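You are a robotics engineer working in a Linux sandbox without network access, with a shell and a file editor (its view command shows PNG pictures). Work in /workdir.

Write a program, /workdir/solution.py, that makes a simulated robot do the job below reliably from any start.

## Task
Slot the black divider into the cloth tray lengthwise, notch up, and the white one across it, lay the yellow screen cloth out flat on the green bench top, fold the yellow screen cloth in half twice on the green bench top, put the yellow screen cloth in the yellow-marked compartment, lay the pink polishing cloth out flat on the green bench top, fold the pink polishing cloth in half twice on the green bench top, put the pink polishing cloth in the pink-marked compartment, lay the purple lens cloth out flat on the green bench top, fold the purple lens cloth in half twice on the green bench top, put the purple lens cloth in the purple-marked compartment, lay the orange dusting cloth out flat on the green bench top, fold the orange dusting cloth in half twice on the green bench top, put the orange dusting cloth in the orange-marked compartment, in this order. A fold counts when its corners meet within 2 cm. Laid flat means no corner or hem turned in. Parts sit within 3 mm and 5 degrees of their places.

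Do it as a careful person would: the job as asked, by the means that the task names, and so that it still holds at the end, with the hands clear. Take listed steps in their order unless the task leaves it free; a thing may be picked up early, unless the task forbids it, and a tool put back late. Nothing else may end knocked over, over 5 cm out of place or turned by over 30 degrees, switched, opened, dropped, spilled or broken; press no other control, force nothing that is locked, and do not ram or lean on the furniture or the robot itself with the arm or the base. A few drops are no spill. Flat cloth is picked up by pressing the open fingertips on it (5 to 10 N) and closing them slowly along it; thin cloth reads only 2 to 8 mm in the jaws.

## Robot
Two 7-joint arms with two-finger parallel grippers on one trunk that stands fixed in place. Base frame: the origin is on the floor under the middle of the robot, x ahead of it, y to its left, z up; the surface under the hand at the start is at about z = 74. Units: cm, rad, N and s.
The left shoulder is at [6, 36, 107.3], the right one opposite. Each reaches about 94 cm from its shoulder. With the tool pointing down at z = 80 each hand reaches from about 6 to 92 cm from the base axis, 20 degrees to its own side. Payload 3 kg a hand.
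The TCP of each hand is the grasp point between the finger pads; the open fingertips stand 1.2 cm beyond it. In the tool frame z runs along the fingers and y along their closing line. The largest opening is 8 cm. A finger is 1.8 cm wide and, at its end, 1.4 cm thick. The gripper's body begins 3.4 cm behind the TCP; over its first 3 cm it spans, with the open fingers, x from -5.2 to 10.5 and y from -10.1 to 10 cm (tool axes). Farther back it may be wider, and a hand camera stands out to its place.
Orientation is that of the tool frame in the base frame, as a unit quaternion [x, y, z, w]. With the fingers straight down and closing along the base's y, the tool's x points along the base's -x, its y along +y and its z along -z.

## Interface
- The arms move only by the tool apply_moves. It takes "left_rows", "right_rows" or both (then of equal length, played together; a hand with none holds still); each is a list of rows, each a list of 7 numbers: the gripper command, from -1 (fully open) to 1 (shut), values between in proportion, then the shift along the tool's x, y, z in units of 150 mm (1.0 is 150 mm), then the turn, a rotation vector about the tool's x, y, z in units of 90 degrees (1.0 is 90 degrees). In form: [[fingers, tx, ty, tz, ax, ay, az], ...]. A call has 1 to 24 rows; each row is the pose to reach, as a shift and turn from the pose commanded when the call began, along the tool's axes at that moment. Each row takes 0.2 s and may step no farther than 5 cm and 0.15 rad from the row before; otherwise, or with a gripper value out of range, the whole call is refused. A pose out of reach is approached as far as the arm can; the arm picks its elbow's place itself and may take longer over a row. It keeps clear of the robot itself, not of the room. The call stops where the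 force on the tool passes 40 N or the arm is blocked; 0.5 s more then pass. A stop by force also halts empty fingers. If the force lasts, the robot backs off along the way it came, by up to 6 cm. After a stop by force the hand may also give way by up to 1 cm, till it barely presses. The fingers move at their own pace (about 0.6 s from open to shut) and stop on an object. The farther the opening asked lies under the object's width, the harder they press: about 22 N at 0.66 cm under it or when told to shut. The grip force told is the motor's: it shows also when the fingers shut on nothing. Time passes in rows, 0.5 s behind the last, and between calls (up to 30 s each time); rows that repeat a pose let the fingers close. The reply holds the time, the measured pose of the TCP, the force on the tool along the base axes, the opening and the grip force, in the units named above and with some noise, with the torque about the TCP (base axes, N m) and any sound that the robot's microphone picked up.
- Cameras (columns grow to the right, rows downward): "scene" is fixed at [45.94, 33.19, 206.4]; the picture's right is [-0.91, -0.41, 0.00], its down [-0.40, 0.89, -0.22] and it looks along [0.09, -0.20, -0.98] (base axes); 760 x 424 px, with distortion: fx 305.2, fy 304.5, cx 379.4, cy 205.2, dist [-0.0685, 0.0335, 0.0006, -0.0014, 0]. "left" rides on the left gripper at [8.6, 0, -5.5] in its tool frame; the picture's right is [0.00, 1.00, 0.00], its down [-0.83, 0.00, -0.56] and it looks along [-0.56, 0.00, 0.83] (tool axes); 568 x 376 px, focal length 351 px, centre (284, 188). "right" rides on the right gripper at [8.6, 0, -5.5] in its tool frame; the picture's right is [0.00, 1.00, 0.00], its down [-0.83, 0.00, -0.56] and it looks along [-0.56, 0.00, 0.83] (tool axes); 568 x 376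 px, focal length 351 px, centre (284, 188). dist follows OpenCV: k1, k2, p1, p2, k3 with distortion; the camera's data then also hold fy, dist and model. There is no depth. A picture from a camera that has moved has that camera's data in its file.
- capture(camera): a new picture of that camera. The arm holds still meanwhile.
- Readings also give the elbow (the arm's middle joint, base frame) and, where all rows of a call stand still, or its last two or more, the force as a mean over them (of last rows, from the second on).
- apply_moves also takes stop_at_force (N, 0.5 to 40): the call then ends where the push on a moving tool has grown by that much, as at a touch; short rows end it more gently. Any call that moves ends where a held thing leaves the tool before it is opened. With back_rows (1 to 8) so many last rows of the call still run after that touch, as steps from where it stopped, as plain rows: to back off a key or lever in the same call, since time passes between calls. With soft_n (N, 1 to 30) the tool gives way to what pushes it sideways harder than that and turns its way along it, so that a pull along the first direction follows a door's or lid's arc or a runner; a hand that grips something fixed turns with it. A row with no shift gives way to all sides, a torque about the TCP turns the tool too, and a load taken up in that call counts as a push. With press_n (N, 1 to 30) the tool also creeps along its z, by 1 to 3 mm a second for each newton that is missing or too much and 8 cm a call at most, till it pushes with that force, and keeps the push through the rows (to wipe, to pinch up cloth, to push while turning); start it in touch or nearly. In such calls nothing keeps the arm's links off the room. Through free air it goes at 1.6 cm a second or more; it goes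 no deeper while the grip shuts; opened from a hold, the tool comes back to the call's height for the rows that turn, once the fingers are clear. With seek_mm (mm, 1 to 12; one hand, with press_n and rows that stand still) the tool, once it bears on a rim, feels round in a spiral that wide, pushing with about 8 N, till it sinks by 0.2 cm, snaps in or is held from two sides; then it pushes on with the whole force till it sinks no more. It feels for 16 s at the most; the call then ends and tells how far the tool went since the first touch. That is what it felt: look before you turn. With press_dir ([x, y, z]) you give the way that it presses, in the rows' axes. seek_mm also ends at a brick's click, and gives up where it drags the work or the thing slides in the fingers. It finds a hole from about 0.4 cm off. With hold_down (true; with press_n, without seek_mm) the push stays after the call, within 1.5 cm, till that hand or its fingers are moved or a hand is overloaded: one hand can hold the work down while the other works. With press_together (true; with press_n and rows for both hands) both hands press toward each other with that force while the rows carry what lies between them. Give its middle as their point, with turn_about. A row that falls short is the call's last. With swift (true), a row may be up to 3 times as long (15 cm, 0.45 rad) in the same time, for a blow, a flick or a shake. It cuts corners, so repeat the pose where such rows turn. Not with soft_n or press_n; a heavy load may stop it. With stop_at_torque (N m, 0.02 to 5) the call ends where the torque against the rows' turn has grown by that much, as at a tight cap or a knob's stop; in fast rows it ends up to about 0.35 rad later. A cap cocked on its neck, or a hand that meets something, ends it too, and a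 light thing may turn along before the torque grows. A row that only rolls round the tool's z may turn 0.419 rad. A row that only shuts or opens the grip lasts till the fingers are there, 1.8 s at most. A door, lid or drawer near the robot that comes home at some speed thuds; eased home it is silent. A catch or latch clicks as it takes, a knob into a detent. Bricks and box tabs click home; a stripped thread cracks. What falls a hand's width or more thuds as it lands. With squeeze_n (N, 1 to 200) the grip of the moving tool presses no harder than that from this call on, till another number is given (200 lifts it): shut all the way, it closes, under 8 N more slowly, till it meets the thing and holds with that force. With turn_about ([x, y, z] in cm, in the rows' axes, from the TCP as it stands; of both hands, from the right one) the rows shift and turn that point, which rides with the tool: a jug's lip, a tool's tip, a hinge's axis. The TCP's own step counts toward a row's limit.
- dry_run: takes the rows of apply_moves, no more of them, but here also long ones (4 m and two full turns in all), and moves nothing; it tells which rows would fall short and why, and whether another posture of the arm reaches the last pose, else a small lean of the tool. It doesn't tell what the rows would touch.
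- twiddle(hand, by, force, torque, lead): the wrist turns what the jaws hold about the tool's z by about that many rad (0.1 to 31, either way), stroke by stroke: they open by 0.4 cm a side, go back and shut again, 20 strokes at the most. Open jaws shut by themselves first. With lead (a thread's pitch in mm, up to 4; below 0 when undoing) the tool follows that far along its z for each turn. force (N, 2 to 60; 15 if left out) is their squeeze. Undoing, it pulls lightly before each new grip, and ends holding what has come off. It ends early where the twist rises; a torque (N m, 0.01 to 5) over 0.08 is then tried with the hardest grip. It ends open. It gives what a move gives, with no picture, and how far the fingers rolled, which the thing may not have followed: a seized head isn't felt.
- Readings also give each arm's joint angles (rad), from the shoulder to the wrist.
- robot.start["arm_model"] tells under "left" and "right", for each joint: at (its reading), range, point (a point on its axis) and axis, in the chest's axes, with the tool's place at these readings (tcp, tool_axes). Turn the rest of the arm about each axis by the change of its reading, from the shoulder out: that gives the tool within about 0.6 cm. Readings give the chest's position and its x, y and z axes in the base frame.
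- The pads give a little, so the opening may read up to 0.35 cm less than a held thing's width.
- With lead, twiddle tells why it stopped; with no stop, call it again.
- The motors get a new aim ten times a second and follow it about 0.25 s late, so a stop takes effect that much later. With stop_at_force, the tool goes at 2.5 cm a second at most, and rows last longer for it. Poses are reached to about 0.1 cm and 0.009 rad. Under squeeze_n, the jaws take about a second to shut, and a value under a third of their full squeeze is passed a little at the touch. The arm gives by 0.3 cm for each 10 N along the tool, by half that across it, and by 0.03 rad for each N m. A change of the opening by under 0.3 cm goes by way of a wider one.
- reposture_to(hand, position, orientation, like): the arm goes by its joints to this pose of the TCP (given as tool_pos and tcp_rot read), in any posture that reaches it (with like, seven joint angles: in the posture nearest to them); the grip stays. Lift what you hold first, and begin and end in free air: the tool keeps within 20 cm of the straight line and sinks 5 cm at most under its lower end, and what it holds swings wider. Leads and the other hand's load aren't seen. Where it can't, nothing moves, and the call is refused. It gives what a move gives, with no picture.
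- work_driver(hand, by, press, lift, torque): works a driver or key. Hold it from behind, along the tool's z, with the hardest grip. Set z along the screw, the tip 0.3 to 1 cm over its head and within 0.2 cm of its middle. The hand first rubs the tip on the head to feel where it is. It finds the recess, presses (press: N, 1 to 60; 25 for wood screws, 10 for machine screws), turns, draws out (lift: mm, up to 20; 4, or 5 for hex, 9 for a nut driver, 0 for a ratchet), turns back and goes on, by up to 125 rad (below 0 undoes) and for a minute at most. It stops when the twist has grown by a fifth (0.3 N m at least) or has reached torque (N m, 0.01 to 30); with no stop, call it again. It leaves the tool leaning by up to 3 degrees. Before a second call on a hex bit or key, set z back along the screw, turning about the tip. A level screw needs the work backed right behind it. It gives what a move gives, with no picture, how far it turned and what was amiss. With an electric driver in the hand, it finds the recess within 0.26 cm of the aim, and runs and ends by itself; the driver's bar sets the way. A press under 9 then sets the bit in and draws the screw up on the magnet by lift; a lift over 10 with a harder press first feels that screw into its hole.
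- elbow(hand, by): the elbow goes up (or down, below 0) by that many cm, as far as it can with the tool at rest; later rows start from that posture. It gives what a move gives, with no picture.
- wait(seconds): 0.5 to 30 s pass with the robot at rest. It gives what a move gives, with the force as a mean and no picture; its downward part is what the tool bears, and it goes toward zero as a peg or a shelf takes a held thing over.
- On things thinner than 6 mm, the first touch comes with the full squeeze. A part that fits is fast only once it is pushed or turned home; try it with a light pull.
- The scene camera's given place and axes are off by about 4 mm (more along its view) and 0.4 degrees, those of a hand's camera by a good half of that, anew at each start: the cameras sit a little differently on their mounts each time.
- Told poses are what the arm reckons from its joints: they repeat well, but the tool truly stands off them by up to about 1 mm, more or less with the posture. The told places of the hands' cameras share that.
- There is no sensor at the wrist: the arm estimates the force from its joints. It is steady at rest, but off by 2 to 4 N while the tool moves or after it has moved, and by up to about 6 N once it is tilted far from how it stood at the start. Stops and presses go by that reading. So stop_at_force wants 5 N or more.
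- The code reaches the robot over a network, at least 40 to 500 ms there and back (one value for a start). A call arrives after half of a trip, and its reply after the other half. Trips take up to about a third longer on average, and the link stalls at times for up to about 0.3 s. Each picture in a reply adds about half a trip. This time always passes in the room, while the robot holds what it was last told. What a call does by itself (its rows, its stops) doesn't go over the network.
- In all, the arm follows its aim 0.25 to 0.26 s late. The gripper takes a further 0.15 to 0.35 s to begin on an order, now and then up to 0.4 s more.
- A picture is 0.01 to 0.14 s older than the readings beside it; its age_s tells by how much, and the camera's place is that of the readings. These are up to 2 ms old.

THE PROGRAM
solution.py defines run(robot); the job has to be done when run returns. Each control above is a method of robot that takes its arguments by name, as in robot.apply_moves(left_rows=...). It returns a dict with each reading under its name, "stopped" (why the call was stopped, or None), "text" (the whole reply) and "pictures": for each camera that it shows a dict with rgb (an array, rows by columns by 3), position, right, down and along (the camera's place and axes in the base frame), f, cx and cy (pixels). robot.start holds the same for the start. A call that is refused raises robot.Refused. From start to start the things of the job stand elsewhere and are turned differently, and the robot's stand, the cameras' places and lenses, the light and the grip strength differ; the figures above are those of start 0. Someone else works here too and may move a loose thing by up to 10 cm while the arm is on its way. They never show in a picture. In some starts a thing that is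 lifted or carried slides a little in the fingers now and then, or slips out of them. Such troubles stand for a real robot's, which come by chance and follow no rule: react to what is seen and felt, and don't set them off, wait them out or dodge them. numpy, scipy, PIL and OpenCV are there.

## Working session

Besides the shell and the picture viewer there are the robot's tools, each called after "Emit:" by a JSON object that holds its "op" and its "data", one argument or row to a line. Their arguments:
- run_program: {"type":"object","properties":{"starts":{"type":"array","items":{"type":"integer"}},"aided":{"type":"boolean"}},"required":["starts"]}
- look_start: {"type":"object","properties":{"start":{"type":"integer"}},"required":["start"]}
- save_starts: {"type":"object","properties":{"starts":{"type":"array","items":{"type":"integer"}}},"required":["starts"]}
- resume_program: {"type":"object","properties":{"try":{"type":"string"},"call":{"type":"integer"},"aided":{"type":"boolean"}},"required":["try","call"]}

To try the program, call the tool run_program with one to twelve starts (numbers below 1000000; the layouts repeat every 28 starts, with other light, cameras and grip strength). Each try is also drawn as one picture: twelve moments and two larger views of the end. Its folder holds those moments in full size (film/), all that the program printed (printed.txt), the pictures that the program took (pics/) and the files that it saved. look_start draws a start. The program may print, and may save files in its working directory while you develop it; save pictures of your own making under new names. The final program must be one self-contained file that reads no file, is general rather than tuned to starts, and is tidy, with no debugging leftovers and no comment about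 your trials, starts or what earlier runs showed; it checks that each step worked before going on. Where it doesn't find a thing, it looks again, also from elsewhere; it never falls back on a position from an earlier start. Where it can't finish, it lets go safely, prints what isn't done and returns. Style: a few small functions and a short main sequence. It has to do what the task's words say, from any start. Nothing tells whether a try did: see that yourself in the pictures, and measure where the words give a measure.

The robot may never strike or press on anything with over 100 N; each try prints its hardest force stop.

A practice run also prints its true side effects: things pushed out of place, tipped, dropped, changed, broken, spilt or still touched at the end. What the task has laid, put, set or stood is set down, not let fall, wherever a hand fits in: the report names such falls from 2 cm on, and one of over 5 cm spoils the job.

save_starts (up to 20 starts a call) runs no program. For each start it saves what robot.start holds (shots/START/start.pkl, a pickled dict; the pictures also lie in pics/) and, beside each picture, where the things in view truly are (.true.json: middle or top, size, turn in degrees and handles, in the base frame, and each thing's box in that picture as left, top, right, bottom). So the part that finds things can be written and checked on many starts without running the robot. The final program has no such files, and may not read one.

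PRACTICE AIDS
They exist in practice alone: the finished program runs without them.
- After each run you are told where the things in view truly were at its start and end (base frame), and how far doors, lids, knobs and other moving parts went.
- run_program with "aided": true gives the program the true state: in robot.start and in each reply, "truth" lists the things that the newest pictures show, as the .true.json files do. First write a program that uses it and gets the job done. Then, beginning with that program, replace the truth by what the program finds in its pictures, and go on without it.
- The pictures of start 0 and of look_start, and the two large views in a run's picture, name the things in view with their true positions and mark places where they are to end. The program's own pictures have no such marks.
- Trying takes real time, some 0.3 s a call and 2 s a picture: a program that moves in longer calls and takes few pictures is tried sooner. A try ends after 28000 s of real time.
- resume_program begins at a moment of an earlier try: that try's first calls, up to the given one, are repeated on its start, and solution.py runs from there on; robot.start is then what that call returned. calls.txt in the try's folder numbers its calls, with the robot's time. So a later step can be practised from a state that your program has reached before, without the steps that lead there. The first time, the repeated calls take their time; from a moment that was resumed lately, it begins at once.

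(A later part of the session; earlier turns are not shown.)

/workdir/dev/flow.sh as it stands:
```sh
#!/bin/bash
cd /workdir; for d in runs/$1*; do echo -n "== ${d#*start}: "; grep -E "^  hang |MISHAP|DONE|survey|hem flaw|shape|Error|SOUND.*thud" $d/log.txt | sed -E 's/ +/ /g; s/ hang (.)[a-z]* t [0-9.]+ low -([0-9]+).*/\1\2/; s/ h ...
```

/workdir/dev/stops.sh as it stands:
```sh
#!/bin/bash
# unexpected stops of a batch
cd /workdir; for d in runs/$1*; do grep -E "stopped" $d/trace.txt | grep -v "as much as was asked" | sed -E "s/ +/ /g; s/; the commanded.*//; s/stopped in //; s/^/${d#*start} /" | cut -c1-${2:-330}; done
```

Emit:
{"op": "run_program", "data": {
  "starts": [132,133,134,135,136,137,138,139,140,141,142,143],
  "aided": true
}}

```text
start 132: the program ran to its end; ended at 699 s after 269 calls; force stops 1, the hardest at 40 N; side effects: none; picture: runs/110_start132/film.png
truly, at the start (base frame, cm): black divider middle [68.3, -5.8, 76.5], turned -88.0 degrees; white divider middle [73.5, -5.6, 76.5], turned -88.0 degrees; yellow screen cloth middle [35.2, 27.4, 75.7], its own corners [[38.9, 26.5, 74.1], [34.3, 35.1, 74.1], [31.3, 21.8, 74.6], [36.6, 16.1, 74.2]], 22% lying open; green bench top top [63.0, 2.5, 74.0], turned 90.0 degrees; yellow-marked compartment top [36.3, -22.8, 74.4], turned -90.0 degrees; pink polishing cloth middle [37.8, 51.6, 75.8], its own corners [[39.9, 44.9, 74.1], [32.3, 53.0, 74.1], [33.4, 63.5, 74.1], [42.4, 48.2, 74.2]], 38% lying open; pink-marked compartment top [53.7, -22.8, 74.4], turned -90.0 degrees; purple lens cloth middle [58.3, 43.6, 75.5], its own corners [[59.6, 48.3, 74.1], [54.5, 51.8, 74.1], [45.8, 46.8, 74.1], [57.7, 39.6, 74.1]], 41% lying open; purple-marked compartment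 top [36.3, -39.2, 74.4], turned -90.0 degrees; orange dusting cloth middle [66.6, 27.1, 75.7], its own corners [[62.4, 20.4, 75.1], [58.0, 27.2, 74.4], [68.0, 28.0, 77.7], [77.3, 22.6, 74.1]], 31% lying open; orange-marked compartment top [53.7, -39.2, 74.4], turned -90.0 degrees; cloth tray middle [45.0, -31.0, 76.0], turned -90.0 degrees; divider stand middle [70.9, -5.7, 75.0], turned -88.0 degrees
truly, at the end (base frame, cm): black divider middle [44.8, -30.9, 76.1], turned 180.0 degrees; white divider middle [44.8, -30.9, 76.1], turned -90.0 degrees; yellow screen cloth middle [30.7, 10.0, 75.1], its own corners [[26.5, 4.3, 74.3], [23.7, 5.0, 74.1], [23.9, 5.5, 74.3], [27.2, 4.9, 74.1]], 22% lying open; green bench top top [63.0, 2.5, 74.0], turned 90.0 degrees; yellow-marked compartment top [36.2, -22.7, 74.4], turned -90.0 degrees; pink polishing cloth middle [37.8, 51.6, 75.8], its own corners [[39.9, 44.9, 74.1], [32.3, 53.0, 74.1], [33.4, 63.5, 74.1], [42.4, 48.2, 74.2]], 38% lying open; pink-marked compartment top [53.6, -22.8, 74.4], turned -90.0 degrees; purple lens cloth middle [58.3, 43.6, 75.5], its own corners [[59.6, 48.3, 74.1], [54.5, 51.8, 74.1], [45.8, 46.8, 74.1], [57.7, 39.7, 74.1]], 41% lying open; purple-marked compartment top [36.0, -39.1, 74.4], turned -90.0 degrees; orange dusting cloth middle [81.9, 35.4, 76.2], its own corners [[78.6, 27.5, 75.2], [74.0, 33.9, 74.1], [81.8, 36.3, 74.3], [88.2, 33.3, 74.1]], 21% lying open; orange-marked compartment top [53.4, -39.2, 74.4], turned -90.0 degrees; black lead middle [56.9, -71.7, 74.3]; black test plug middle [68.4, -67.7, 74.5], turned -90.0 degrees; black test plug middle [68.4, -75.7, 74.5], turned -90.0 degrees; cloth tray middle [44.8, -30.9, 76.0], turned -90.0 degrees; red lead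 middle [56.9, -87.7, 74.3]
Stopped because the cloth will not slide. Not done: the yellow cloth

start 133: the program ran to its end; ended at 584 s after 229 calls; force stops 0; side effects: none; picture: runs/110_start133/film.png
truly, at the start (base frame, cm): black divider middle [67.5, -21.2, 76.5], turned -92.0 degrees; white divider middle [72.7, -21.3, 76.5], turned -92.0 degrees; yellow screen cloth middle [35.2, 17.4, 75.7], its own corners [[38.9, 16.5, 74.1], [34.3, 25.1, 74.1], [31.3, 11.8, 74.6], [36.6, 6.1, 74.2]], 22% lying open; green bench top top [63.0, -7.5, 74.0], turned 90.0 degrees; yellow-marked compartment top [36.3, -32.8, 74.4], turned -90.0 degrees; pink polishing cloth middle [37.8, 41.6, 75.8], its own corners [[39.9, 34.9, 74.1], [32.4, 43.0, 74.1], [33.5, 53.5, 74.1], [42.5, 38.2, 74.2]], 38% lying open; pink-marked compartment top [53.7, -32.8, 74.4], turned -90.0 degrees; purple lens cloth middle [63.7, 37.3, 76.0], its own corners [[64.4, 38.8, 74.1], [58.5, 43.7, 74.1], [51.8, 38.6, 74.1], [64.2, 27.9, 74.1]], 34% lying open; purple-marked compartment top [36.3, -49.2, 74.4], turned -90.0 degrees; orange dusting cloth middle [61.6, 10.1, 75.9], its own corners [[57.0, 5.0, 74.7], [52.6, 10.5, 74.1], [58.8, 12.4, 75.7], [74.0, 10.6, 74.1]], 36% lying open; orange-marked compartment top [53.7, -49.2, 74.4], turned -90.0 degrees; cloth tray middle [45.0, -41.0, 76.0], turned -90.0 degrees; divider stand middle [70.1, -21.3, 75.0], turned -92.0 degrees; black test plug middle [68.4, -77.7, 74.5], turned -90.0 degrees; black lead middle [56.9, -81.7, 74.3]
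truly, at the end (base frame, cm): black divider middle [44.9, -41.0, 76.1], turned -180.0 degrees; white divider middle [44.9, -41.0, 76.1], turned -90.0 degrees; yellow screen cloth middle [46.0, 2.5, 74.8], its own corners [[53.2, -5.1, 74.6], [38.2, -12.5, 74.1], [52.4, 5.6, 74.1], [52.2, 17.8, 74.5]], 52% lying open; green bench top top [63.0, -7.5, 74.0], turned 90.0 degrees; yellow-marked compartment top [36.2, -32.8, 74.4], turned -90.0 degrees; pink polishing cloth middle [37.8, 41.6, 75.8], its own corners [[39.9, 34.9, 74.1], [32.4, 43.0, 74.1], [33.5, 53.5, 74.1], [42.5, 38.2, 74.2]], 38% lying open; pink-marked compartment top [53.6, -32.8, 74.4], turned -90.0 degrees; purple lens cloth middle [63.7, 37.3, 76.0], its own corners [[64.4, 38.8, 74.1], [58.5, 43.7, 74.1], [51.8, 38.6, 74.1], [64.2, 27.9, 74.1]], 34% lying open; purple-marked compartment top [36.2, -49.2, 74.4], turned -90.0 degrees; orange dusting cloth middle [81.7, 23.5, 76.3], its own corners [[77.7, 26.1, 75.0], [73.7, 25.3, 74.1], [75.5, 26.1, 74.1], [89.0, 21.1, 74.2]], 20% lying open; orange-marked compartment top [53.6, -49.2, 74.4], turned -90.0 degrees; cloth tray middle [44.9, -41.0, 76.0], turned -90.0 degrees; black lead middle [56.9, -81.7, 74.3]; black test plug middle [68.4, -77.7, 74.5], turned -90.0 degrees
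Stopped because the cloth does not lie flat. Not done: the yellow cloth

start 134: the program ran to its end; ended at 448 s after 131 calls; force stops 0; side effects: none; picture: runs/110_start134/film.png
truly, at the start (base frame, cm): black divider middle [69.1, -6.8, 76.5], turned -100.0 degrees; white divider middle [74.2, -7.7, 76.5], turned -100.0 degrees; yellow screen cloth middle [35.2, 27.4, 75.7], its own corners [[38.9, 26.5, 74.1], [34.3, 35.1, 74.1], [31.3, 21.8, 74.6], [36.6, 16.1, 74.2]], 22% lying open; green bench top top [63.0, 2.5, 74.0], turned 90.0 degrees; yellow-marked compartment top [36.3, -22.8, 74.4], turned -90.0 degrees; pink polishing cloth middle [37.8, 51.6, 75.8], its own corners [[39.9, 44.9, 74.1], [32.3, 53.0, 74.1], [33.4, 63.5, 74.1], [42.4, 48.2, 74.2]], 38% lying open; pink-marked compartment top [53.7, -22.8, 74.4], turned -90.0 degrees; purple lens cloth middle [60.9, 49.3, 75.3], its own corners [[62.4, 53.9, 74.1], [57.9, 59.3, 74.1], [47.7, 52.9, 74.8], [59.2, 43.7, 74.1]], 42% lying open; purple-marked compartment top [36.3, -39.2, 74.4], turned -90.0 degrees; orange dusting cloth middle [66.6, 24.5, 75.9], its own corners [[62.3, 18.2, 75.2], [57.8, 25.1, 74.1], [61.3, 23.1, 77.9], [78.6, 26.3, 74.1]], 26% lying open; orange-marked compartment top [53.7, -39.2, 74.4], turned -90.0 degrees; cloth tray middle [45.0, -31.0, 76.0], turned -90.0 degrees; divider stand middle [71.6, -7.3, 75.0], turned -100.0 degrees
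truly, at the end (base frame, cm): black divider middle [42.4, -33.6, 76.1], turned 174.0 degrees; white divider middle [73.9, -7.4, 76.5], turned -100.0 degrees; yellow screen cloth middle [35.2, 27.4, 75.7], its own corners [[38.9, 26.5, 74.1], [34.3, 35.1, 74.1], [31.3, 21.8, 74.6], [36.6, 16.1, 74.2]], 22% lying open; green bench top top [63.0, 2.5, 74.0], turned 90.0 degrees; yellow-marked compartment top [34.3, -24.1, 74.4], turned -94.0 degrees; pink polishing cloth middle [37.8, 51.6, 75.8], its own corners [[39.9, 44.9, 74.1], [32.3, 53.0, 74.1], [33.4, 63.5, 74.1], [42.4, 48.2, 74.2]], 38% lying open; pink-marked compartment top [51.7, -25.2, 74.4], turned -94.0 degrees; purple lens cloth middle [60.9, 49.3, 75.3], its own corners [[62.4, 53.9, 74.1], [57.9, 59.3, 74.1], [47.7, 52.9, 74.8], [59.2, 43.7, 74.1]], 42% lying open; purple-marked compartment top [33.2, -40.4, 74.4], turned -94.0 degrees; orange dusting cloth middle [80.2, 34.3, 76.2], its own corners [[75.3, 32.0, 74.1], [71.6, 35.1, 76.3], [77.3, 34.4, 78.7], [87.7, 28.0, 74.7]], 19% lying open; orange-marked compartment top [50.6, -41.6, 74.4], turned -94.0 degrees; black lead middle [56.9, -71.7, 74.3]; black test plug middle [68.4, -67.7, 74.5], turned -90.0 degrees; cloth tray middle [42.5, -32.8, 76.0], turned -94.0 degrees; black test plug middle [68.4, -75.7, 74.5], turned -90.0 degrees; red lead middle [56.9, -87.7, 74.3]
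Stopped because the white divider would not go in. Not done: the white divider, the yellow cloth

start 135: the program ran to its end; ended at 611 s after 217 calls; force stops 0; side effects: none; picture: runs/110_start135/film.png
truly, at the start (base frame, cm): black divider middle [68.6, 13.0, 76.5], turned -96.0 degrees; white divider middle [73.8, 12.4, 76.5], turned -96.0 degrees; yellow screen cloth middle [35.2, 37.4, 75.7], its own corners [[38.9, 36.5, 74.1], [34.3, 45.1, 74.1], [31.3, 31.8, 74.6], [36.6, 26.1, 74.2]], 22% lying open; green bench top top [63.0, 12.5, 74.0], turned 90.0 degrees; yellow-marked compartment top [36.3, -12.8, 74.4], turned -90.0 degrees; pink polishing cloth middle [37.8, 61.6, 75.8], its own corners [[39.9, 54.9, 74.1], [32.3, 63.0, 74.1], [33.4, 73.5, 74.1], [42.4, 58.2, 74.2]], 38% lying open; pink-marked compartment top [53.7, -12.8, 74.4], turned -90.0 degrees; purple lens cloth middle [63.0, 55.3, 75.4], its own corners [[65.5, 59.5, 74.1], [59.5, 64.7, 74.1], [49.8, 58.2, 76.4], [61.7, 48.3, 74.1]], 42% lying open; purple-marked compartment top [36.3, -29.2, 74.4], turned -90.0 degrees; orange dusting cloth middle [63.7, 31.3, 75.9], its own corners [[62.0, 25.9, 74.2], [56.3, 33.0, 74.1], [56.8, 41.5, 75.8], [75.5, 33.8, 74.2]], 38% lying open; orange-marked compartment top [53.7, -29.2, 74.4], turned -90.0 degrees; divider stand middle [71.2, 12.7, 75.0], turned -96.0 degrees; cloth tray middle [45.0, -21.0, 76.0], turned -90.0 degrees
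truly, at the end (base frame, cm): black divider middle [45.0, -20.8, 76.1], turned 0.0 degrees; white divider middle [44.9, -20.8, 76.1], turned -90.0 degrees; yellow screen cloth middle [48.0, 14.8, 74.4], its own corners [[57.3, 6.7, 74.9], [34.1, 14.2, 74.2], [35.1, 10.5, 74.5], [57.0, 7.3, 74.8]], 53% lying open; green bench top top [63.0, 12.5, 74.0], turned 90.0 degrees; yellow-marked compartment top [36.3, -12.6, 74.4], turned -90.0 degrees; pink polishing cloth middle [37.8, 61.6, 75.8], its own corners [[39.9, 54.9, 74.1], [32.3, 63.0, 74.1], [33.4, 73.5, 74.1], [42.4, 58.2, 74.2]], 38% lying open; pink-marked compartment top [53.7, -12.6, 74.4], turned -90.0 degrees; purple lens cloth middle [63.0, 55.3, 75.4], its own corners [[65.5, 59.5, 74.1], [59.5, 64.7, 74.1], [49.8, 58.2, 76.4], [61.7, 48.3, 74.1]], 42% lying open; purple-marked compartment top [36.3, -29.0, 74.4], turned -90.0 degrees; orange dusting cloth middle [81.2, 44.7, 76.1], its own corners [[81.5, 42.4, 74.1], [73.7, 46.5, 74.1], [74.2, 50.7, 74.1], [86.0, 46.3, 74.1]], 27% lying open; orange-marked compartment top [53.7, -29.0, 74.4], turned -90.0 degrees; black lead middle [56.9, -61.7, 74.3]; red lead middle [56.9, -77.7, 74.3]; black test plug middle [68.4, -57.7, 74.5], turned -90.0 degrees; black test plug middle [68.4, -65.7, 74.5], turned -90.0 degrees; red test plug middle [68.4, -73.7, 74.5], turned -90.0 degrees
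Stopped because the cloth is not in the fingers. Not done: the yellow cloth

start 136: the program ran to its end; ended at 507 s after 211 calls; force stops 0; side effects: none; picture: runs/110_start136/film.png
truly, at the start (base frame, cm): black divider middle [68.1, -9.9, 76.5], turned -79.0 degrees; white divider middle [73.2, -8.9, 76.5], turned -79.0 degrees; yellow screen cloth middle [35.2, 27.4, 75.7], its own corners [[38.9, 26.5, 74.1], [34.3, 35.1, 74.1], [31.3, 21.8, 74.6], [36.6, 16.1, 74.2]], 22% lying open; green bench top top [63.0, 2.5, 74.0], turned 90.0 degrees; yellow-marked compartment top [36.3, -22.8, 74.4], turned -90.0 degrees; pink polishing cloth middle [37.9, 51.6, 75.8], its own corners [[39.9, 44.9, 74.1], [32.4, 53.0, 74.1], [33.5, 63.5, 74.1], [42.5, 48.2, 74.2]], 38% lying open; pink-marked compartment top [53.7, -22.8, 74.4], turned -90.0 degrees; purple lens cloth middle [59.9, 45.9, 75.5], its own corners [[62.0, 49.0, 74.1], [55.5, 55.3, 74.1], [46.9, 47.1, 75.3], [59.0, 36.9, 74.1]], 42% lying open; purple-marked compartment top [36.3, -39.2, 74.4], turned -90.0 degrees; orange dusting cloth middle [66.9, 26.9, 76.0], its own corners [[65.7, 20.1, 75.0], [60.2, 25.7, 74.1], [66.6, 27.9, 78.9], [78.1, 28.0, 74.1]], 32% lying open; orange-marked compartment top [53.7, -39.2, 74.4], turned -90.0 degrees; cloth tray middle [45.0, -31.0, 76.0], turned -90.0 degrees; divider stand middle [70.7, -9.4, 75.0], turned -79.0 degrees
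truly, at the end (base frame, cm): black divider middle [44.5, -31.2, 76.1], turned 179.0 degrees; white divider middle [44.5, -31.2, 76.1], turned -91.0 degrees; yellow screen cloth middle [30.6, 9.9, 74.5], its own corners [[21.9, 7.3, 74.5], [23.6, 6.2, 74.8], [24.0, 5.7, 74.1], [24.4, 5.3, 74.2]], 27% lying open; green bench top top [63.0, 2.5, 74.0], turned 90.0 degrees; yellow-marked compartment top [35.9, -22.9, 74.4], turned -91.0 degrees; pink polishing cloth middle [37.9, 51.6, 75.8], its own corners [[39.9, 44.9, 74.1], [32.4, 53.0, 74.1], [33.5, 63.5, 74.1], [42.5, 48.2, 74.2]], 38% lying open; pink-marked compartment top [53.3, -23.2, 74.4], turned -91.0 degrees; purple lens cloth middle [59.9, 45.9, 75.5], its own corners [[62.0, 49.0, 74.1], [55.5, 55.3, 74.1], [46.9, 47.1, 75.3], [59.0, 36.9, 74.1]], 42% lying open; purple-marked compartment top [35.7, -39.3, 74.4], turned -91.0 degrees; orange dusting cloth middle [79.4, 35.1, 76.1], its own corners [[81.0, 30.5, 74.1], [73.8, 35.2, 75.3], [73.1, 38.4, 74.2], [85.9, 36.0, 74.1]], 21% lying open; orange-marked compartment top [53.1, -39.6, 74.4], turned -91.0 degrees; black lead middle [56.9, -71.7, 74.3]; black test plug middle [68.4, -67.7, 74.5], turned -90.0 degrees; cloth tray middle [44.5, -31.3, 76.0], turned -91.0 degrees; red lead middle [56.9, -87.7, 74.3]
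Stopped because the cloth will not slide. Not done: the yellow cloth

start 137: the program ran to its end; ended at 439 s after 130 calls; force stops 0; side effects: none; picture: runs/110_start137/film.png
truly, at the start (base frame, cm): black divider middle [69.1, -3.5, 76.5], turned -91.0 degrees; white divider middle [74.3, -3.6, 76.5], turned -91.0 degrees; yellow screen cloth middle [35.2, 27.4, 75.7], its own corners [[38.9, 26.5, 74.1], [34.3, 35.1, 74.1], [31.3, 21.8, 74.6], [36.6, 16.1, 74.2]], 22% lying open; green bench top top [63.0, 2.5, 74.0], turned 90.0 degrees; yellow-marked compartment top [36.3, -22.8, 74.4], turned -90.0 degrees; pink polishing cloth middle [37.9, 51.6, 75.8], its own corners [[39.9, 44.9, 74.1], [32.4, 53.0, 74.1], [33.5, 63.5, 74.1], [42.5, 48.2, 74.2]], 38% lying open; pink-marked compartment top [53.7, -22.8, 74.4], turned -90.0 degrees; purple lens cloth middle [56.2, 54.1, 75.6], its own corners [[57.8, 57.1, 74.1], [52.7, 64.0, 74.1], [49.0, 60.3, 74.1], [54.4, 48.2, 74.1]], 33% lying open; purple-marked compartment top [36.3, -39.2, 74.4], turned -90.0 degrees; orange dusting cloth middle [68.8, 24.9, 75.8], its own corners [[66.6, 17.7, 74.3], [62.3, 23.6, 74.1], [66.9, 23.4, 78.7], [80.5, 28.2, 74.1]], 28% lying open; orange-marked compartment top [53.7, -39.2, 74.4], turned -90.0 degrees; cloth tray middle [45.0, -31.0, 76.0], turned -90.0 degrees; divider stand middle [71.7, -3.6, 75.0], turned -91.0 degrees
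truly, at the end (base frame, cm): black divider middle [44.7, -31.9, 76.1], turned 176.0 degrees; white divider middle [74.6, -3.7, 76.5], turned -91.0 degrees; yellow screen cloth middle [35.2, 27.4, 75.7], its own corners [[38.9, 26.5, 74.1], [34.3, 35.1, 74.1], [31.3, 21.8, 74.6], [36.6, 16.1, 74.2]], 22% lying open; green bench top top [63.0, 2.5, 74.0], turned 90.0 degrees; yellow-marked compartment top [36.0, -22.6, 74.4], turned -90.0 degrees; pink polishing cloth middle [37.9, 51.6, 75.8], its own corners [[39.9, 44.9, 74.1], [32.4, 53.0, 74.1], [33.5, 63.5, 74.1], [42.5, 48.2, 74.2]], 38% lying open; pink-marked compartment top [53.4, -22.6, 74.4], turned -90.0 degrees; purple lens cloth middle [56.2, 54.1, 75.6], its own corners [[57.8, 57.1, 74.1], [52.7, 64.0, 74.1], [49.0, 60.3, 74.1], [54.4, 48.2, 74.1]], 33% lying open; purple-marked compartment top [36.0, -39.0, 74.4], turned -90.0 degrees; orange dusting cloth middle [80.1, 34.6, 76.4], its own corners [[79.5, 34.2, 77.0], [75.3, 30.7, 74.1], [74.0, 35.7, 74.4], [84.5, 39.3, 74.1]], 14% lying open; orange-marked compartment top [53.4, -39.0, 74.4], turned -90.0 degrees; black lead middle [56.9, -71.7, 74.3]; black test plug middle [68.4, -67.7, 74.5], turned -90.0 degrees; black test plug middle [68.4, -75.8, 74.5], turned -90.0 degrees; cloth tray middle [44.7, -30.8, 76.0], turned -90.0 degrees; red lead middle [56.9, -87.7, 74.3]
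Stopped because the white divider would not go in. Not done: the white divider, the yellow cloth

start 138: the program ran to its end; ended at 589 s after 256 calls; force stops 0; side effects: none; picture: runs/110_start138/film.png
truly, at the start (base frame, cm): black divider middle [67.8, -5.3, 76.5], turned -95.0 degrees; white divider middle [73.0, -5.7, 76.5], turned -95.0 degrees; yellow screen cloth middle [35.2, 27.4, 75.7], its own corners [[38.9, 26.5, 74.1], [34.3, 35.1, 74.1], [31.3, 21.8, 74.6], [36.6, 16.1, 74.2]], 22% lying open; green bench top top [63.0, 2.5, 74.0], turned 90.0 degrees; yellow-marked compartment top [36.3, -22.8, 74.4], turned -90.0 degrees; pink polishing cloth middle [37.8, 51.6, 75.8], its own corners [[39.9, 44.9, 74.1], [32.3, 53.0, 74.1], [33.4, 63.5, 74.1], [42.4, 48.2, 74.2]], 38% lying open; pink-marked compartment top [53.7, -22.8, 74.4], turned -90.0 degrees; purple lens cloth middle [62.3, 49.9, 75.5], its own corners [[65.1, 54.2, 74.1], [59.7, 60.7, 74.1], [48.7, 51.1, 74.9], [61.7, 44.7, 75.1]], 44% lying open; purple-marked compartment top [36.3, -39.2, 74.4], turned -90.0 degrees; orange dusting cloth middle [64.0, 29.9, 75.7], its own corners [[61.6, 24.0, 74.1], [55.1, 29.0, 74.1], [54.8, 35.6, 74.6], [76.0, 35.3, 74.1]], 40% lying open; orange-marked compartment top [53.7, -39.2, 74.4], turned -90.0 degrees; cloth tray middle [45.0, -31.0, 76.0], turned -90.0 degrees; black test plug middle [68.4, -67.7, 74.5], turned -90.0 degrees; divider stand middle [70.4, -5.5, 75.0], turned -95.0 degrees
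truly, at the end (base frame, cm): black divider middle [44.9, -31.0, 76.1], turned 180.0 degrees; white divider middle [44.9, -31.1, 76.1], turned -90.0 degrees; yellow screen cloth middle [30.6, 10.7, 75.2], its own corners [[24.7, 6.2, 74.1], [25.6, 5.9, 75.0], [24.5, 6.1, 74.6], [24.5, 5.8, 74.3]], 20% lying open; green bench top top [63.0, 2.5, 74.0], turned 90.0 degrees; yellow-marked compartment top [36.2, -22.8, 74.4], turned -90.0 degrees; pink polishing cloth middle [37.8, 51.6, 75.8], its own corners [[39.9, 44.9, 74.1], [32.3, 53.0, 74.1], [33.4, 63.5, 74.1], [42.4, 48.2, 74.2]], 38% lying open; pink-marked compartment top [53.6, -22.8, 74.4], turned -90.0 degrees; purple lens cloth middle [62.3, 49.9, 75.5], its own corners [[65.1, 54.2, 74.1], [59.7, 60.7, 74.1], [48.7, 51.1, 74.9], [61.7, 44.7, 75.1]], 44% lying open; purple-marked compartment top [36.2, -39.2, 74.4], turned -90.0 degrees; orange dusting cloth middle [82.0, 34.6, 76.2], its own corners [[79.9, 33.1, 74.2], [74.3, 36.3, 74.1], [79.5, 33.8, 74.1], [88.4, 38.5, 74.1]], 19% lying open; orange-marked compartment top [53.6, -39.2, 74.4], turned -90.0 degrees; black lead middle [56.9, -71.7, 74.3]; black test plug middle [68.4, -67.7, 74.5], turned -90.0 degrees; black test plug middle [68.4, -75.7, 74.5], turned -90.0 degrees; cloth tray middle [44.9, -31.0, 76.0], turned -90.0 degrees; red lead middle [56.9, -87.7, 74.3]
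Stopped because the cloth will not slide. Not done: the yellow cloth

start 139: the program ran to its end; ended at 624 s after 230 calls; force stops 0; side effects: none; picture: runs/110_start139/film.png
truly, at the start (base frame, cm): black divider middle [67.5, 3.9, 76.5], turned -91.0 degrees; white divider middle [72.7, 3.8, 76.5], turned -91.0 degrees; yellow screen cloth middle [35.2, 37.4, 75.7], its own corners [[38.9, 36.5, 74.1], [34.3, 45.1, 74.1], [31.3, 31.8, 74.6], [36.6, 26.1, 74.2]], 22% lying open; green bench top top [63.0, 12.5, 74.0], turned 90.0 degrees; yellow-marked compartment top [36.3, -12.8, 74.4], turned -90.0 degrees; pink polishing cloth middle [37.9, 61.6, 75.8], its own corners [[39.9, 54.9, 74.1], [32.4, 63.0, 74.1], [33.5, 73.5, 74.1], [42.5, 58.2, 74.2]], 38% lying open; pink-marked compartment top [53.7, -12.8, 74.4], turned -90.0 degrees; purple lens cloth middle [64.8, 57.0, 75.8], its own corners [[66.8, 60.0, 74.1], [62.8, 66.6, 74.3], [52.3, 60.7, 74.7], [62.9, 50.2, 74.1]], 34% lying open; purple-marked compartment top [36.3, -29.2, 74.4], turned -90.0 degrees; orange dusting cloth middle [62.4, 39.1, 75.7], its own corners [[58.1, 32.5, 74.2], [55.2, 39.7, 74.2], [63.8, 39.4, 77.3], [74.0, 38.3, 74.1]], 31% lying open; orange-marked compartment top [53.7, -29.2, 74.4], turned -90.0 degrees; cloth tray middle [45.0, -21.0, 76.0], turned -90.0 degrees; divider stand middle [70.1, 3.9, 75.0], turned -91.0 degrees
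truly, at the end (base frame, cm): black divider middle [44.8, -20.9, 76.1], turned 0.0 degrees; white divider middle [44.8, -20.9, 76.1], turned -90.0 degrees; yellow screen cloth middle [29.0, 21.5, 75.4], its own corners [[23.0, 17.8, 74.7], [23.3, 18.7, 74.1], [22.8, 18.6, 74.3], [22.3, 18.4, 74.7]], 18% lying open; green bench top top [63.0, 12.5, 74.0], turned 90.0 degrees; yellow-marked compartment top [36.2, -12.7, 74.4], turned -90.0 degrees; pink polishing cloth middle [37.9, 61.6, 75.8], its own corners [[39.9, 54.9, 74.1], [32.4, 63.0, 74.1], [33.5, 73.5, 74.1], [42.5, 58.2, 74.2]], 38% lying open; pink-marked compartment top [53.6, -12.7, 74.4], turned -90.0 degrees; purple lens cloth middle [64.8, 56.9, 75.8], its own corners [[66.8, 60.0, 74.1], [62.8, 66.6, 74.3], [52.3, 60.7, 74.6], [62.9, 50.2, 74.1]], 34% lying open; purple-marked compartment top [36.2, -29.1, 74.4], turned -90.0 degrees; orange dusting cloth middle [81.2, 46.6, 76.0], its own corners [[78.9, 41.2, 74.3], [73.7, 46.7, 74.1], [77.2, 49.4, 74.2], [87.0, 46.9, 74.1]], 20% lying open; orange-marked compartment top [53.6, -29.1, 74.4], turned -90.0 degrees; black lead middle [56.9, -61.7, 74.3]; red lead middle [56.9, -77.7, 74.3]; black test plug middle [68.4, -57.7, 74.5], turned -90.0 degrees; black test plug middle [68.4, -65.8, 74.5], turned -90.0 degrees; red test plug middle [68.4, -73.7, 74.5], turned -90.0 degrees
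Stopped because the cloth will not slide. Not done: the yellow cloth

start 140: the program ran to its end; ended at 521 s after 212 calls; force stops 0; side effects: none; picture: runs/110_start140/film.png
truly, at the start (base frame, cm): black divider middle [67.7, -9.7, 76.5], turned -82.0 degrees; white divider middle [72.9, -8.9, 76.5], turned -82.0 degrees; yellow screen cloth middle [35.2, 27.4, 75.7], its own corners [[38.9, 26.5, 74.1], [34.3, 35.1, 74.1], [31.3, 21.8, 74.6], [36.6, 16.1, 74.2]], 22% lying open; green bench top top [63.0, 2.5, 74.0], turned 90.0 degrees; yellow-marked compartment top [36.3, -22.8, 74.4], turned -90.0 degrees; pink polishing cloth middle [37.8, 51.6, 75.8], its own corners [[39.9, 44.9, 74.1], [32.3, 53.0, 74.1], [33.4, 63.5, 74.1], [42.4, 48.2, 74.2]], 38% lying open; pink-marked compartment top [53.7, -22.8, 74.4], turned -90.0 degrees; purple lens cloth middle [61.0, 49.8, 75.4], its own corners [[62.9, 53.8, 74.1], [56.7, 59.9, 74.1], [47.9, 46.8, 76.1], [59.7, 43.5, 74.1]], 40% lying open; orange dusting cloth middle [63.4, 23.1, 75.5], its own corners [[59.5, 16.4, 74.1], [54.2, 22.7, 74.1], [57.7, 34.4, 74.2], [76.5, 25.1, 74.1]], 42% lying open; orange-marked compartment top [53.7, -39.2, 74.4], turned -90.0 degrees; cloth tray middle [45.0, -31.0, 76.0], turned -90.0 degrees; divider stand middle [70.3, -9.3, 75.0], turned -82.0 degrees
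truly, at the end (base frame, cm): black divider middle [45.0, -31.2, 76.1], turned 180.0 degrees; white divider middle [44.9, -31.2, 76.1], turned -90.0 degrees; yellow screen cloth middle [29.2, 11.7, 74.8], its own corners [[23.0, 8.1, 74.6], [23.3, 8.1, 74.1], [22.9, 8.0, 74.3], [21.5, 9.0, 74.1]], 20% lying open; green bench top top [63.0, 2.5, 74.0], turned 90.0 degrees; yellow-marked compartment top [36.3, -23.0, 74.4], turned -90.0 degrees; pink polishing cloth middle [37.8, 51.6, 75.8], its own corners [[39.9, 44.9, 74.1], [32.3, 53.0, 74.1], [33.4, 63.5, 74.1], [42.4, 48.2, 74.2]], 38% lying open; pink-marked compartment top [53.7, -23.0, 74.4], turned -90.0 degrees; purple lens cloth middle [61.0, 49.8, 75.4], its own corners [[62.9, 53.8, 74.1], [56.7, 59.9, 74.1], [47.9, 46.8, 76.1], [59.7, 43.5, 74.1]], 40% lying open; purple-marked compartment top [36.3, -39.4, 74.4], turned -90.0 degrees; orange dusting cloth middle [81.9, 34.0, 76.4], its own corners [[77.5, 33.0, 74.7], [74.1, 34.1, 74.1], [78.5, 34.2, 74.1], [86.5, 34.9, 74.3]], 21% lying open; orange-marked compartment top [53.7, -39.4, 74.4], turned -90.0 degrees; black lead middle [56.9, -71.7, 74.3]; black test plug middle [68.4, -67.7, 74.5], turned -90.0 degrees; black test plug middle [68.4, -75.7, 74.5], turned -90.0 degrees; cloth tray middle [45.0, -31.2, 76.0], turned -90.0 degrees; red lead middle [56.9, -87.7, 74.3]
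Stopped because the cloth will not slide. Not done: the yellow cloth

start 141: the program ran to its end; ended at 528 s after 214 calls; force stops 0; side effects: none; picture: runs/110_start141/film.png
truly, at the start (base frame, cm): black divider middle [68.5, -10.6, 76.5], turned -100.0 degrees; white divider middle [73.6, -11.5, 76.5], turned -100.0 degrees; yellow screen cloth middle [35.2, 27.4, 75.7], its own corners [[38.9, 26.5, 74.1], [34.3, 35.1, 74.1], [31.3, 21.8, 74.6], [36.6, 16.1, 74.2]], 22% lying open; green bench top top [63.0, 2.5, 74.0], turned 90.0 degrees; yellow-marked compartment top [36.3, -22.8, 74.4], turned -90.0 degrees; pink polishing cloth middle [37.8, 51.6, 75.8], its own corners [[39.9, 44.9, 74.1], [32.3, 53.0, 74.1], [33.4, 63.5, 74.1], [42.4, 48.2, 74.2]], 38% lying open; pink-marked compartment top [53.7, -22.8, 74.4], turned -90.0 degrees; purple lens cloth middle [60.5, 53.3, 75.7], its own corners [[62.2, 56.0, 74.1], [56.0, 61.4, 74.3], [48.4, 55.0, 74.1], [61.6, 44.3, 74.1]], 38% lying open; orange dusting cloth middle [62.9, 28.5, 75.9], its own corners [[59.0, 22.3, 74.1], [55.3, 27.8, 74.1], [54.7, 37.2, 74.4], [73.9, 32.8, 74.1]], 37% lying open; orange-marked compartment top [53.7, -39.2, 74.4], turned -90.0 degrees; cloth tray middle [45.0, -31.0, 76.0], turned -90.0 degrees; divider stand middle [71.0, -11.0, 75.0], turned -100.0 degrees
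truly, at the end (base frame, cm): black divider middle [45.0, -30.8, 76.1], turned -180.0 degrees; white divider middle [45.0, -30.8, 76.1], turned -90.0 degrees; yellow screen cloth middle [46.9, 6.5, 74.1], its own corners [[59.2, -6.3, 74.1], [34.1, -5.4, 74.1], [34.3, 19.0, 74.2], [59.5, 18.9, 74.1]], 100% lying open; green bench top top [63.0, 2.5, 74.0], turned 90.0 degrees; yellow-marked compartment top [36.3, -22.6, 74.4], turned -90.0 degrees; pink polishing cloth middle [37.8, 51.6, 75.8], its own corners [[39.9, 44.9, 74.1], [32.3, 53.0, 74.1], [33.4, 63.5, 74.1], [42.4, 48.2, 74.2]], 38% lying open; pink-marked compartment top [53.7, -22.6, 74.4], turned -90.0 degrees; purple lens cloth middle [60.5, 53.3, 75.7], its own corners [[62.2, 56.0, 74.1], [56.0, 61.4, 74.3], [48.4, 55.0, 74.1], [61.6, 44.3, 74.1]], 38% lying open; purple-marked compartment top [36.3, -39.0, 74.4], turned -90.0 degrees; orange dusting cloth middle [80.6, 36.3, 76.0], its own corners [[77.2, 34.9, 74.1], [73.0, 38.5, 74.1], [76.8, 37.6, 74.1], [87.5, 38.0, 74.1]], 24% lying open; orange-marked compartment top [53.7, -39.0, 74.4], turned -90.0 degrees; black lead middle [56.9, -71.7, 74.3]; black test plug middle [68.4, -67.7, 74.5], turned -90.0 degrees; black test plug middle [68.4, -75.7, 74.5], turned -90.0 degrees; cloth tray middle [45.0, -30.8, 76.0], turned -90.0 degrees; red lead middle [56.9, -87.7, 74.3]
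Stopped because the cloth does not lie flat. Not done: the yellow cloth

start 142: the program ran to its end; ended at 158 s after 82 calls; force stops 0; side effects: none; picture: runs/110_start142/film.png
truly, at the start (base frame, cm): black divider middle [68.7, 4.3, 76.5], turned -81.0 degrees; white divider middle [73.9, 5.2, 76.5], turned -81.0 degrees; yellow screen cloth middle [35.2, 32.4, 75.7], its own corners [[38.9, 31.5, 74.1], [34.3, 40.1, 74.1], [31.3, 26.8, 74.6], [36.6, 21.1, 74.2]], 22% lying open; green bench top top [63.0, 7.5, 74.0], turned 90.0 degrees; yellow-marked compartment top [36.3, -17.8, 74.4], turned -90.0 degrees; pink polishing cloth middle [37.9, 56.6, 75.8], its own corners [[39.9, 49.9, 74.1], [32.4, 58.0, 74.1], [33.5, 68.5, 74.1], [42.5, 53.2, 74.2]], 38% lying open; pink-marked compartment top [53.7, -17.8, 74.4], turned -90.0 degrees; purple lens cloth middle [63.6, 51.2, 75.4], its own corners [[65.7, 55.2, 74.1], [59.1, 60.9, 74.1], [49.9, 49.3, 75.3], [62.9, 44.6, 74.1]], 42% lying open; purple-marked compartment top [36.3, -34.2, 74.4], turned -90.0 degrees; orange dusting cloth middle [68.4, 30.2, 76.0], its own corners [[66.9, 23.7, 76.5], [60.1, 28.6, 74.2], [67.2, 26.9, 77.9], [78.1, 30.9, 74.1]], 24% lying open; orange-marked compartment top [53.7, -34.2, 74.4], turned -90.0 degrees; cloth tray middle [45.0, -26.0, 76.0], turned -90.0 degrees; divider stand middle [71.3, 4.8, 75.0], turned -81.0 degrees; black test plug middle [68.4, -62.7, 74.5], turned -90.0 degrees
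truly, at the end (base frame, cm): black divider middle [45.0, -26.0, 76.1], turned 0.0 degrees; white divider middle [54.5, -6.8, 77.6], turned -86.0 degrees; yellow screen cloth middle [35.2, 32.4, 75.7], its own corners [[38.9, 31.5, 74.1], [34.3, 40.1, 74.1], [31.3, 26.8, 74.6], [36.6, 21.1, 74.2]], 22% lying open; green bench top top [63.0, 7.5, 74.0], turned 90.0 degrees; yellow-marked compartment top [36.3, -17.8, 74.4], turned -90.0 degrees; pink polishing cloth middle [37.9, 56.6, 75.8], its own corners [[39.9, 49.9, 74.1], [32.4, 58.0, 74.1], [33.5, 68.5, 74.1], [42.5, 53.2, 74.2]], 38% lying open; pink-marked compartment top [53.7, -17.8, 74.4], turned -90.0 degrees; purple lens cloth middle [63.6, 51.2, 75.4], its own corners [[65.7, 55.2, 74.1], [59.1, 60.9, 74.1], [49.9, 49.3, 75.3], [62.9, 44.6, 74.1]], 42% lying open; purple-marked compartment top [36.3, -34.2, 74.4], turned -90.0 degrees; orange dusting cloth middle [80.9, 37.2, 75.3], its own corners [[82.7, 29.0, 77.5], [75.4, 26.0, 74.1], [73.9, 45.8, 74.1], [88.8, 39.9, 74.3]], 42% lying open; orange-marked compartment top [53.7, -34.2, 74.4], turned -90.0 degrees; black lead middle [56.9, -66.7, 74.3]; black test plug middle [68.4, -62.7, 74.5], turned -90.0 degrees; black test plug middle [68.4, -70.8, 74.5], turned -90.0 degrees; red lead middle [56.9, -82.7, 74.3]; red test plug middle [68.4, -78.7, 74.5], turned -90.0 degrees
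Stopped because the white divider is not in the fingers. Not done: the white divider, the yellow cloth

start 143: the program ran to its end; ended at 529 s after 209 calls; force stops 0; side effects: none; picture: runs/110_start143/film.png
truly, at the start (base frame, cm): black divider middle [67.9, -8.5, 76.5], turned -89.0 degrees; white divider middle [73.1, -8.3, 76.5], turned -89.0 degrees; yellow screen cloth middle [35.2, 27.4, 75.7], its own corners [[38.9, 26.5, 74.1], [34.3, 35.1, 74.1], [31.3, 21.8, 74.6], [36.6, 16.1, 74.2]], 22% lying open; green bench top top [63.0, 2.5, 74.0], turned 90.0 degrees; yellow-marked compartment top [36.3, -22.8, 74.4], turned -90.0 degrees; pink polishing cloth middle [37.8, 51.6, 75.8], its own corners [[39.9, 44.9, 74.1], [32.3, 53.0, 74.1], [33.4, 63.5, 74.1], [42.4, 48.2, 74.2]], 38% lying open; pink-marked compartment top [53.7, -22.8, 74.4], turned -90.0 degrees; purple lens cloth middle [60.7, 52.6, 76.0], its own corners [[60.5, 53.0, 74.5], [56.7, 59.7, 74.1], [48.8, 48.2, 74.1], [64.5, 42.7, 74.1]], 39% lying open; orange dusting cloth middle [60.5, 26.4, 76.0], its own corners [[59.0, 19.7, 74.1], [53.0, 26.0, 74.1], [51.5, 34.6, 74.8], [72.0, 30.4, 74.1]], 38% lying open; orange-marked compartment top [53.7, -39.2, 74.4], turned -90.0 degrees; cloth tray middle [45.0, -31.0, 76.0], turned -90.0 degrees; divider stand middle [70.5, -8.4, 75.0], turned -89.0 degrees
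truly, at the end (base frame, cm): black divider middle [45.0, -31.0, 76.1], turned -180.0 degrees; white divider middle [45.0, -31.0, 76.1], turned -90.0 degrees; yellow screen cloth middle [45.6, 9.0, 74.8], its own corners [[50.7, 16.6, 74.1], [36.2, -0.7, 76.1], [50.5, -0.8, 74.1], [52.4, 23.4, 74.1]], 44% lying open; green bench top top [63.0, 2.5, 74.0], turned 90.0 degrees; yellow-marked compartment top [36.3, -22.8, 74.4], turned -90.0 degrees; pink polishing cloth middle [37.8, 51.6, 75.8], its own corners [[39.9, 44.9, 74.1], [32.3, 53.0, 74.1], [33.4, 63.5, 74.1], [42.4, 48.2, 74.2]], 38% lying open; pink-marked compartment top [53.7, -22.8, 74.4], turned -90.0 degrees; purple lens cloth middle [60.7, 52.6, 76.0], its own corners [[60.5, 53.0, 74.5], [56.7, 59.7, 74.1], [48.8, 48.2, 74.1], [64.5, 42.7, 74.1]], 39% lying open; purple-marked compartment top [36.3, -39.2, 74.4], turned -90.0 degrees; orange dusting cloth middle [81.8, 33.6, 76.1], its own corners [[79.2, 31.0, 74.1], [75.9, 31.2, 74.1], [76.4, 30.8, 74.1], [85.3, 37.1, 74.1]], 23% lying open; orange-marked compartment top [53.7, -39.2, 74.4], turned -90.0 degrees; black lead middle [56.9, -71.7, 74.3]; black test plug middle [68.4, -67.7, 74.5], turned -90.0 degrees; black test plug middle [68.4, -75.7, 74.5], turned -90.0 degrees; cloth tray middle [45.0, -31.0, 76.0], turned -90.0 degrees; red lead middle [56.9, -87.7, 74.3]
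Stopped because the cloth does not lie flat. Not done: the yellow cloth
```

```bash
cd /workdir; bash dev/flow.sh 110; bash dev/stops.sh 110
```

```text
== 132: DONE black 117.3 DONE white 196.4 h16.3 l30  lay@278 a313 d34.7 h34.2 l25 r29  lay@380 a349 d26.7 h4.4  lay@432 a523 d33.2 h0.5  lay@471 a611 d35.9  lay@513 a620 d35.9 b0.21r0.21  f1@553 a311 d25.2 b0.16r0.17  f2@607 a158 d2.8  f2@627 a160 d2.8 b0.77r0.63  f2@644 a159 d2.8  f2@662 a149 d3.  f2@673 a133 d3.5  f2@684 a133 d3.3 MISHAP 692.1  the cloth will not slide 
== 133: DONE black 122.5 DONE white 166.3 h17.4 l14 r17 l31  lay@312 a304 d34.8 h4.3  lay@354 a281 d34.1 h8.6  lay@395 a293 d32.1 h4.8  lay@433 a302 d31.3 h12.8 l25 l26 r30  lay@576 a304 d33.4 MISHAP 576.2  the cloth does not lie flat 
== 134: DONE black 105.2 MISHAP 440.9  the white divider would not go in 
== 135: DONE black 157.9 DONE white 219.2 h17.2 l27 r31  lay@334 a383 d35.3 h0.7  lay@372 a372 d33.8 h2.1  lay@408 a385 d34. h4.0  lay@453 a612 d35.  lay@501 a625 d35.7 b0.35r0.23  f1@540 a316 d25.4 b0.27r0.23 MISHAP 603.1  the cloth is not in the fingers 
== 136: DONE black 116.9 DONE white 156.3 h16.5 l28 r30  lay@262 a281 d34.3 h7.1  lay@301 a610 d35.4  lay@342 a617 d35.9 b0.23r0.54  f1@375 a323 d25.8 b0.43r0.38  f2@421 a168 d3.2  f2@442 a168 d3.2 b0.98r0.79  f2@456 a168 d3.2  f2@473 a168 d3.3  f2@483 a167 d3.2  f2@493 a167 d3.2 MISHAP 499.8  the cloth will not slide 
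== 137: DONE black 134.6 MISHAP 431.9  the white divider would not go in 
== 138: DONE black 107.5 DONE white 153.0 h16.5 l27 r32  lay@244 a291 d32.9 h30.1 l23 r30  lay@347 a329 d32.3 h3.2  lay@385 a614 d35.1  lay@423 a631 d35.6 b0.23r0.29  f1@455 a322 d25.4 b0.36r0.28  f2@498 a153 d1.2  f2@519 a154 d1.2 b0.35r0.24  f2@534 a154 d1.2  f2@552 a138 d1.7  f2@563 a132 d1.6  f2@573 a127 d1.7 MISHAP 581.1  the cloth will not slide 
== 139: DONE black 142.8 DONE white 204.7 h16.6 l30  lay@289 a397 d35.2 h5.8  lay@330 a523 d34. h0.9  lay@384 a623 d35.7  lay@433 a631 d35.9 b0.34r0.24  f1@472 a321 d25.3 b0.32r0.22  f2@528 a164 d1.1  f2@553 a164 d1. b0.47r0.33  f2@567 a163 d1.  f2@582 a121 d1.1  f2@595 a116 d1.2  f2@607 a112 d1.1 MISHAP 614.6  the cloth will not slide 
== 140: DONE black 114.5 DONE white 155.5 h16.1 l26 r32  lay@264 a297 d34.4 h3.3  lay@305 a620 d35.8  lay@347 a629 d35.6 b0.47r0.29  f1@381 a321 d25.7 b0.60r0.44  f2@434 a162 d1.7  f2@453 a163 d1.6 b0.58r0.41  f2@466 a162 d1.6  f2@484 a131 d2.3  f2@496 a127 d2.  f2@506 a123 d2. MISHAP 513.9  the cloth will not slide 
== 141: DONE black 110.6 DONE white 153.6 h17.0 l27 r30  lay@253 a359 d34.8 h28.4 l26 r32  lay@362 a288 d27.9 h2.6  lay@404 a547 d34.8  lay@444 a537 d31. b0.55r0.71 h0.8  lay@479 a529 d30.5 h2.7  lay@520 a621 d35.5 MISHAP 520.4  the cloth does not lie flat 
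== 142: DONE black 121.2 MISHAP 151.2  the white divider is not in the fingers 
== 143: DONE black 116.9 DONE white 160.3 h16.3 l30  lay@235 a284 d32.7 h12.5 l26 r30  lay@331 a288 d27.5 h5.4  lay@366 a263 d27.6 h8.3  lay@407 a377 d25.1 h9.1 l19 r31  lay@520 a269 d29.1 MISHAP 520.6  the cloth does not lie flat 
132 294.6 l [48.09 6.72 75.49 -0.11 -0.23 -0.11 0.49] F[ 0.9 0. -0.8] q[ 0.66 0.53 -0.04 2.31 0.07 0.31 0.55] {} row 15 (left hand): the held thing left the tool
132 445.2 l [ 51.52 21.43 75.61 -81.07 0.09 6.42 1.56] F[ 0.5 -0.6 2.1] q[ 0.43 0.48 -0.11 2.48 -0.03 0.08 -1.04] r [55. -1.19 75.63 98.92 -0.18 -6.49 1.61] F[1.1 1.3 0. ] q[ 0.58 0.67 0.03 2.05 -0.22 0.33 -0.92] {} row 12 (left hand): the held thing left the tool
132 531.7 l [ 46.59 17.42 75.51 -91.13 3. -0.05 0.25] F[ 1.1 -1.3 -2.2] q[ 0.5 0.44 -0.03 2.52 0.35 0.17 -1.46] r [46.19 -4.04 75.44 88.78 2.76 0.03 0.25] F[2.1 0.9 1.1] q[ 0.55 0.53 0.1 2.32 -0.05 0.26 -0.87] {} row 15 (left hand): the force on the tool passed its limit at 40 N (the readings are from after the stop)
133 64.6 l [58.64 8.44 75.69 0.11 -0.11 -0.11 0.84] F[-0.9 0. 0.1] q[ 0.41 0.67 0.07 2.01 -0.09 0.47 0.54] {} row 14 (left hand): the held thing left the tool
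133 521.6 l [ 50.1 21.65 115.86 -90.49 45.33 0.12 8. ] F[-2.5 -0.9 -1.1] q[ 0.65 -0.41 -0.54 2.34 0.65 1.13 -1.72] r [ 49.97 -6.25 120.44 90. 44.72 -0. 0.24] F[-3.1 -0.5 0.8] q[ 0.08 -0.29 0.28 2.18 0.92 1.11 -1.59] {} row 8 (left hand): the arm was blocked
135 348.3 l [ 50.09 35.24 75.64 -76.01 0.04 6.28 1.46] F[-1.4 -0.7 3. ] q[ 0.18 0.44 -0.09 2.59 0.26 0.01 -1.49] r [ 55.5 13.35 75.67 103.49 -0.29 -5.93 1.68] F[-1. -1.2 3.7] q[ 0.57 0.9 0.25 1.6 -0.44 0.61 -0.73] {} row 12 (left hand): the held thing left the tool
137 58.0 l [67.19 21.84 75.8 -0.23 0.34 0.12 1.64] F[-1. 0.9 2.6] q[ 0.13 0.73 0.09 1.87 -0.13 0.53 0.31] {} row 11 (left hand): the held thing left the tool
138 260.3 l [47.72 7.27 75.56 0.23 0. 0.34 0.35] F[-0.5 2. 1. ] q[ 0.56 0.52 0.03 2.33 -0.07 0.3 0.66] {} row 15 (left hand): the held thing left the tool
141 170.9 l [37.02 20.81 75.84 -0.12 -0.46 -0.12 1.29] F[ 1.8 -2.5 2. ] q[ 0.17 0.33 0.11 2.79 -0.69 0.05 0.97] {} row 13 (left hand): the held thing left the tool
142 148.8 l [ 44.11 -6.62 107.86 -78.23 -1.35 0.38 0. ] F[-0.4 0.7 1.2] q[ 0.26 0.09 0.61 1.95 -0.08 1.13 -0.47] r [ 43.91 -59.97 105.89 60.26 0.47 0.12 8. ] F[ 0.9 1.3 -0.1] q[-0.52 -0.28 -0.05 2.41 -0.01 1.02 -1.61] {} row 10 (left hand): the held thing left the tool
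```

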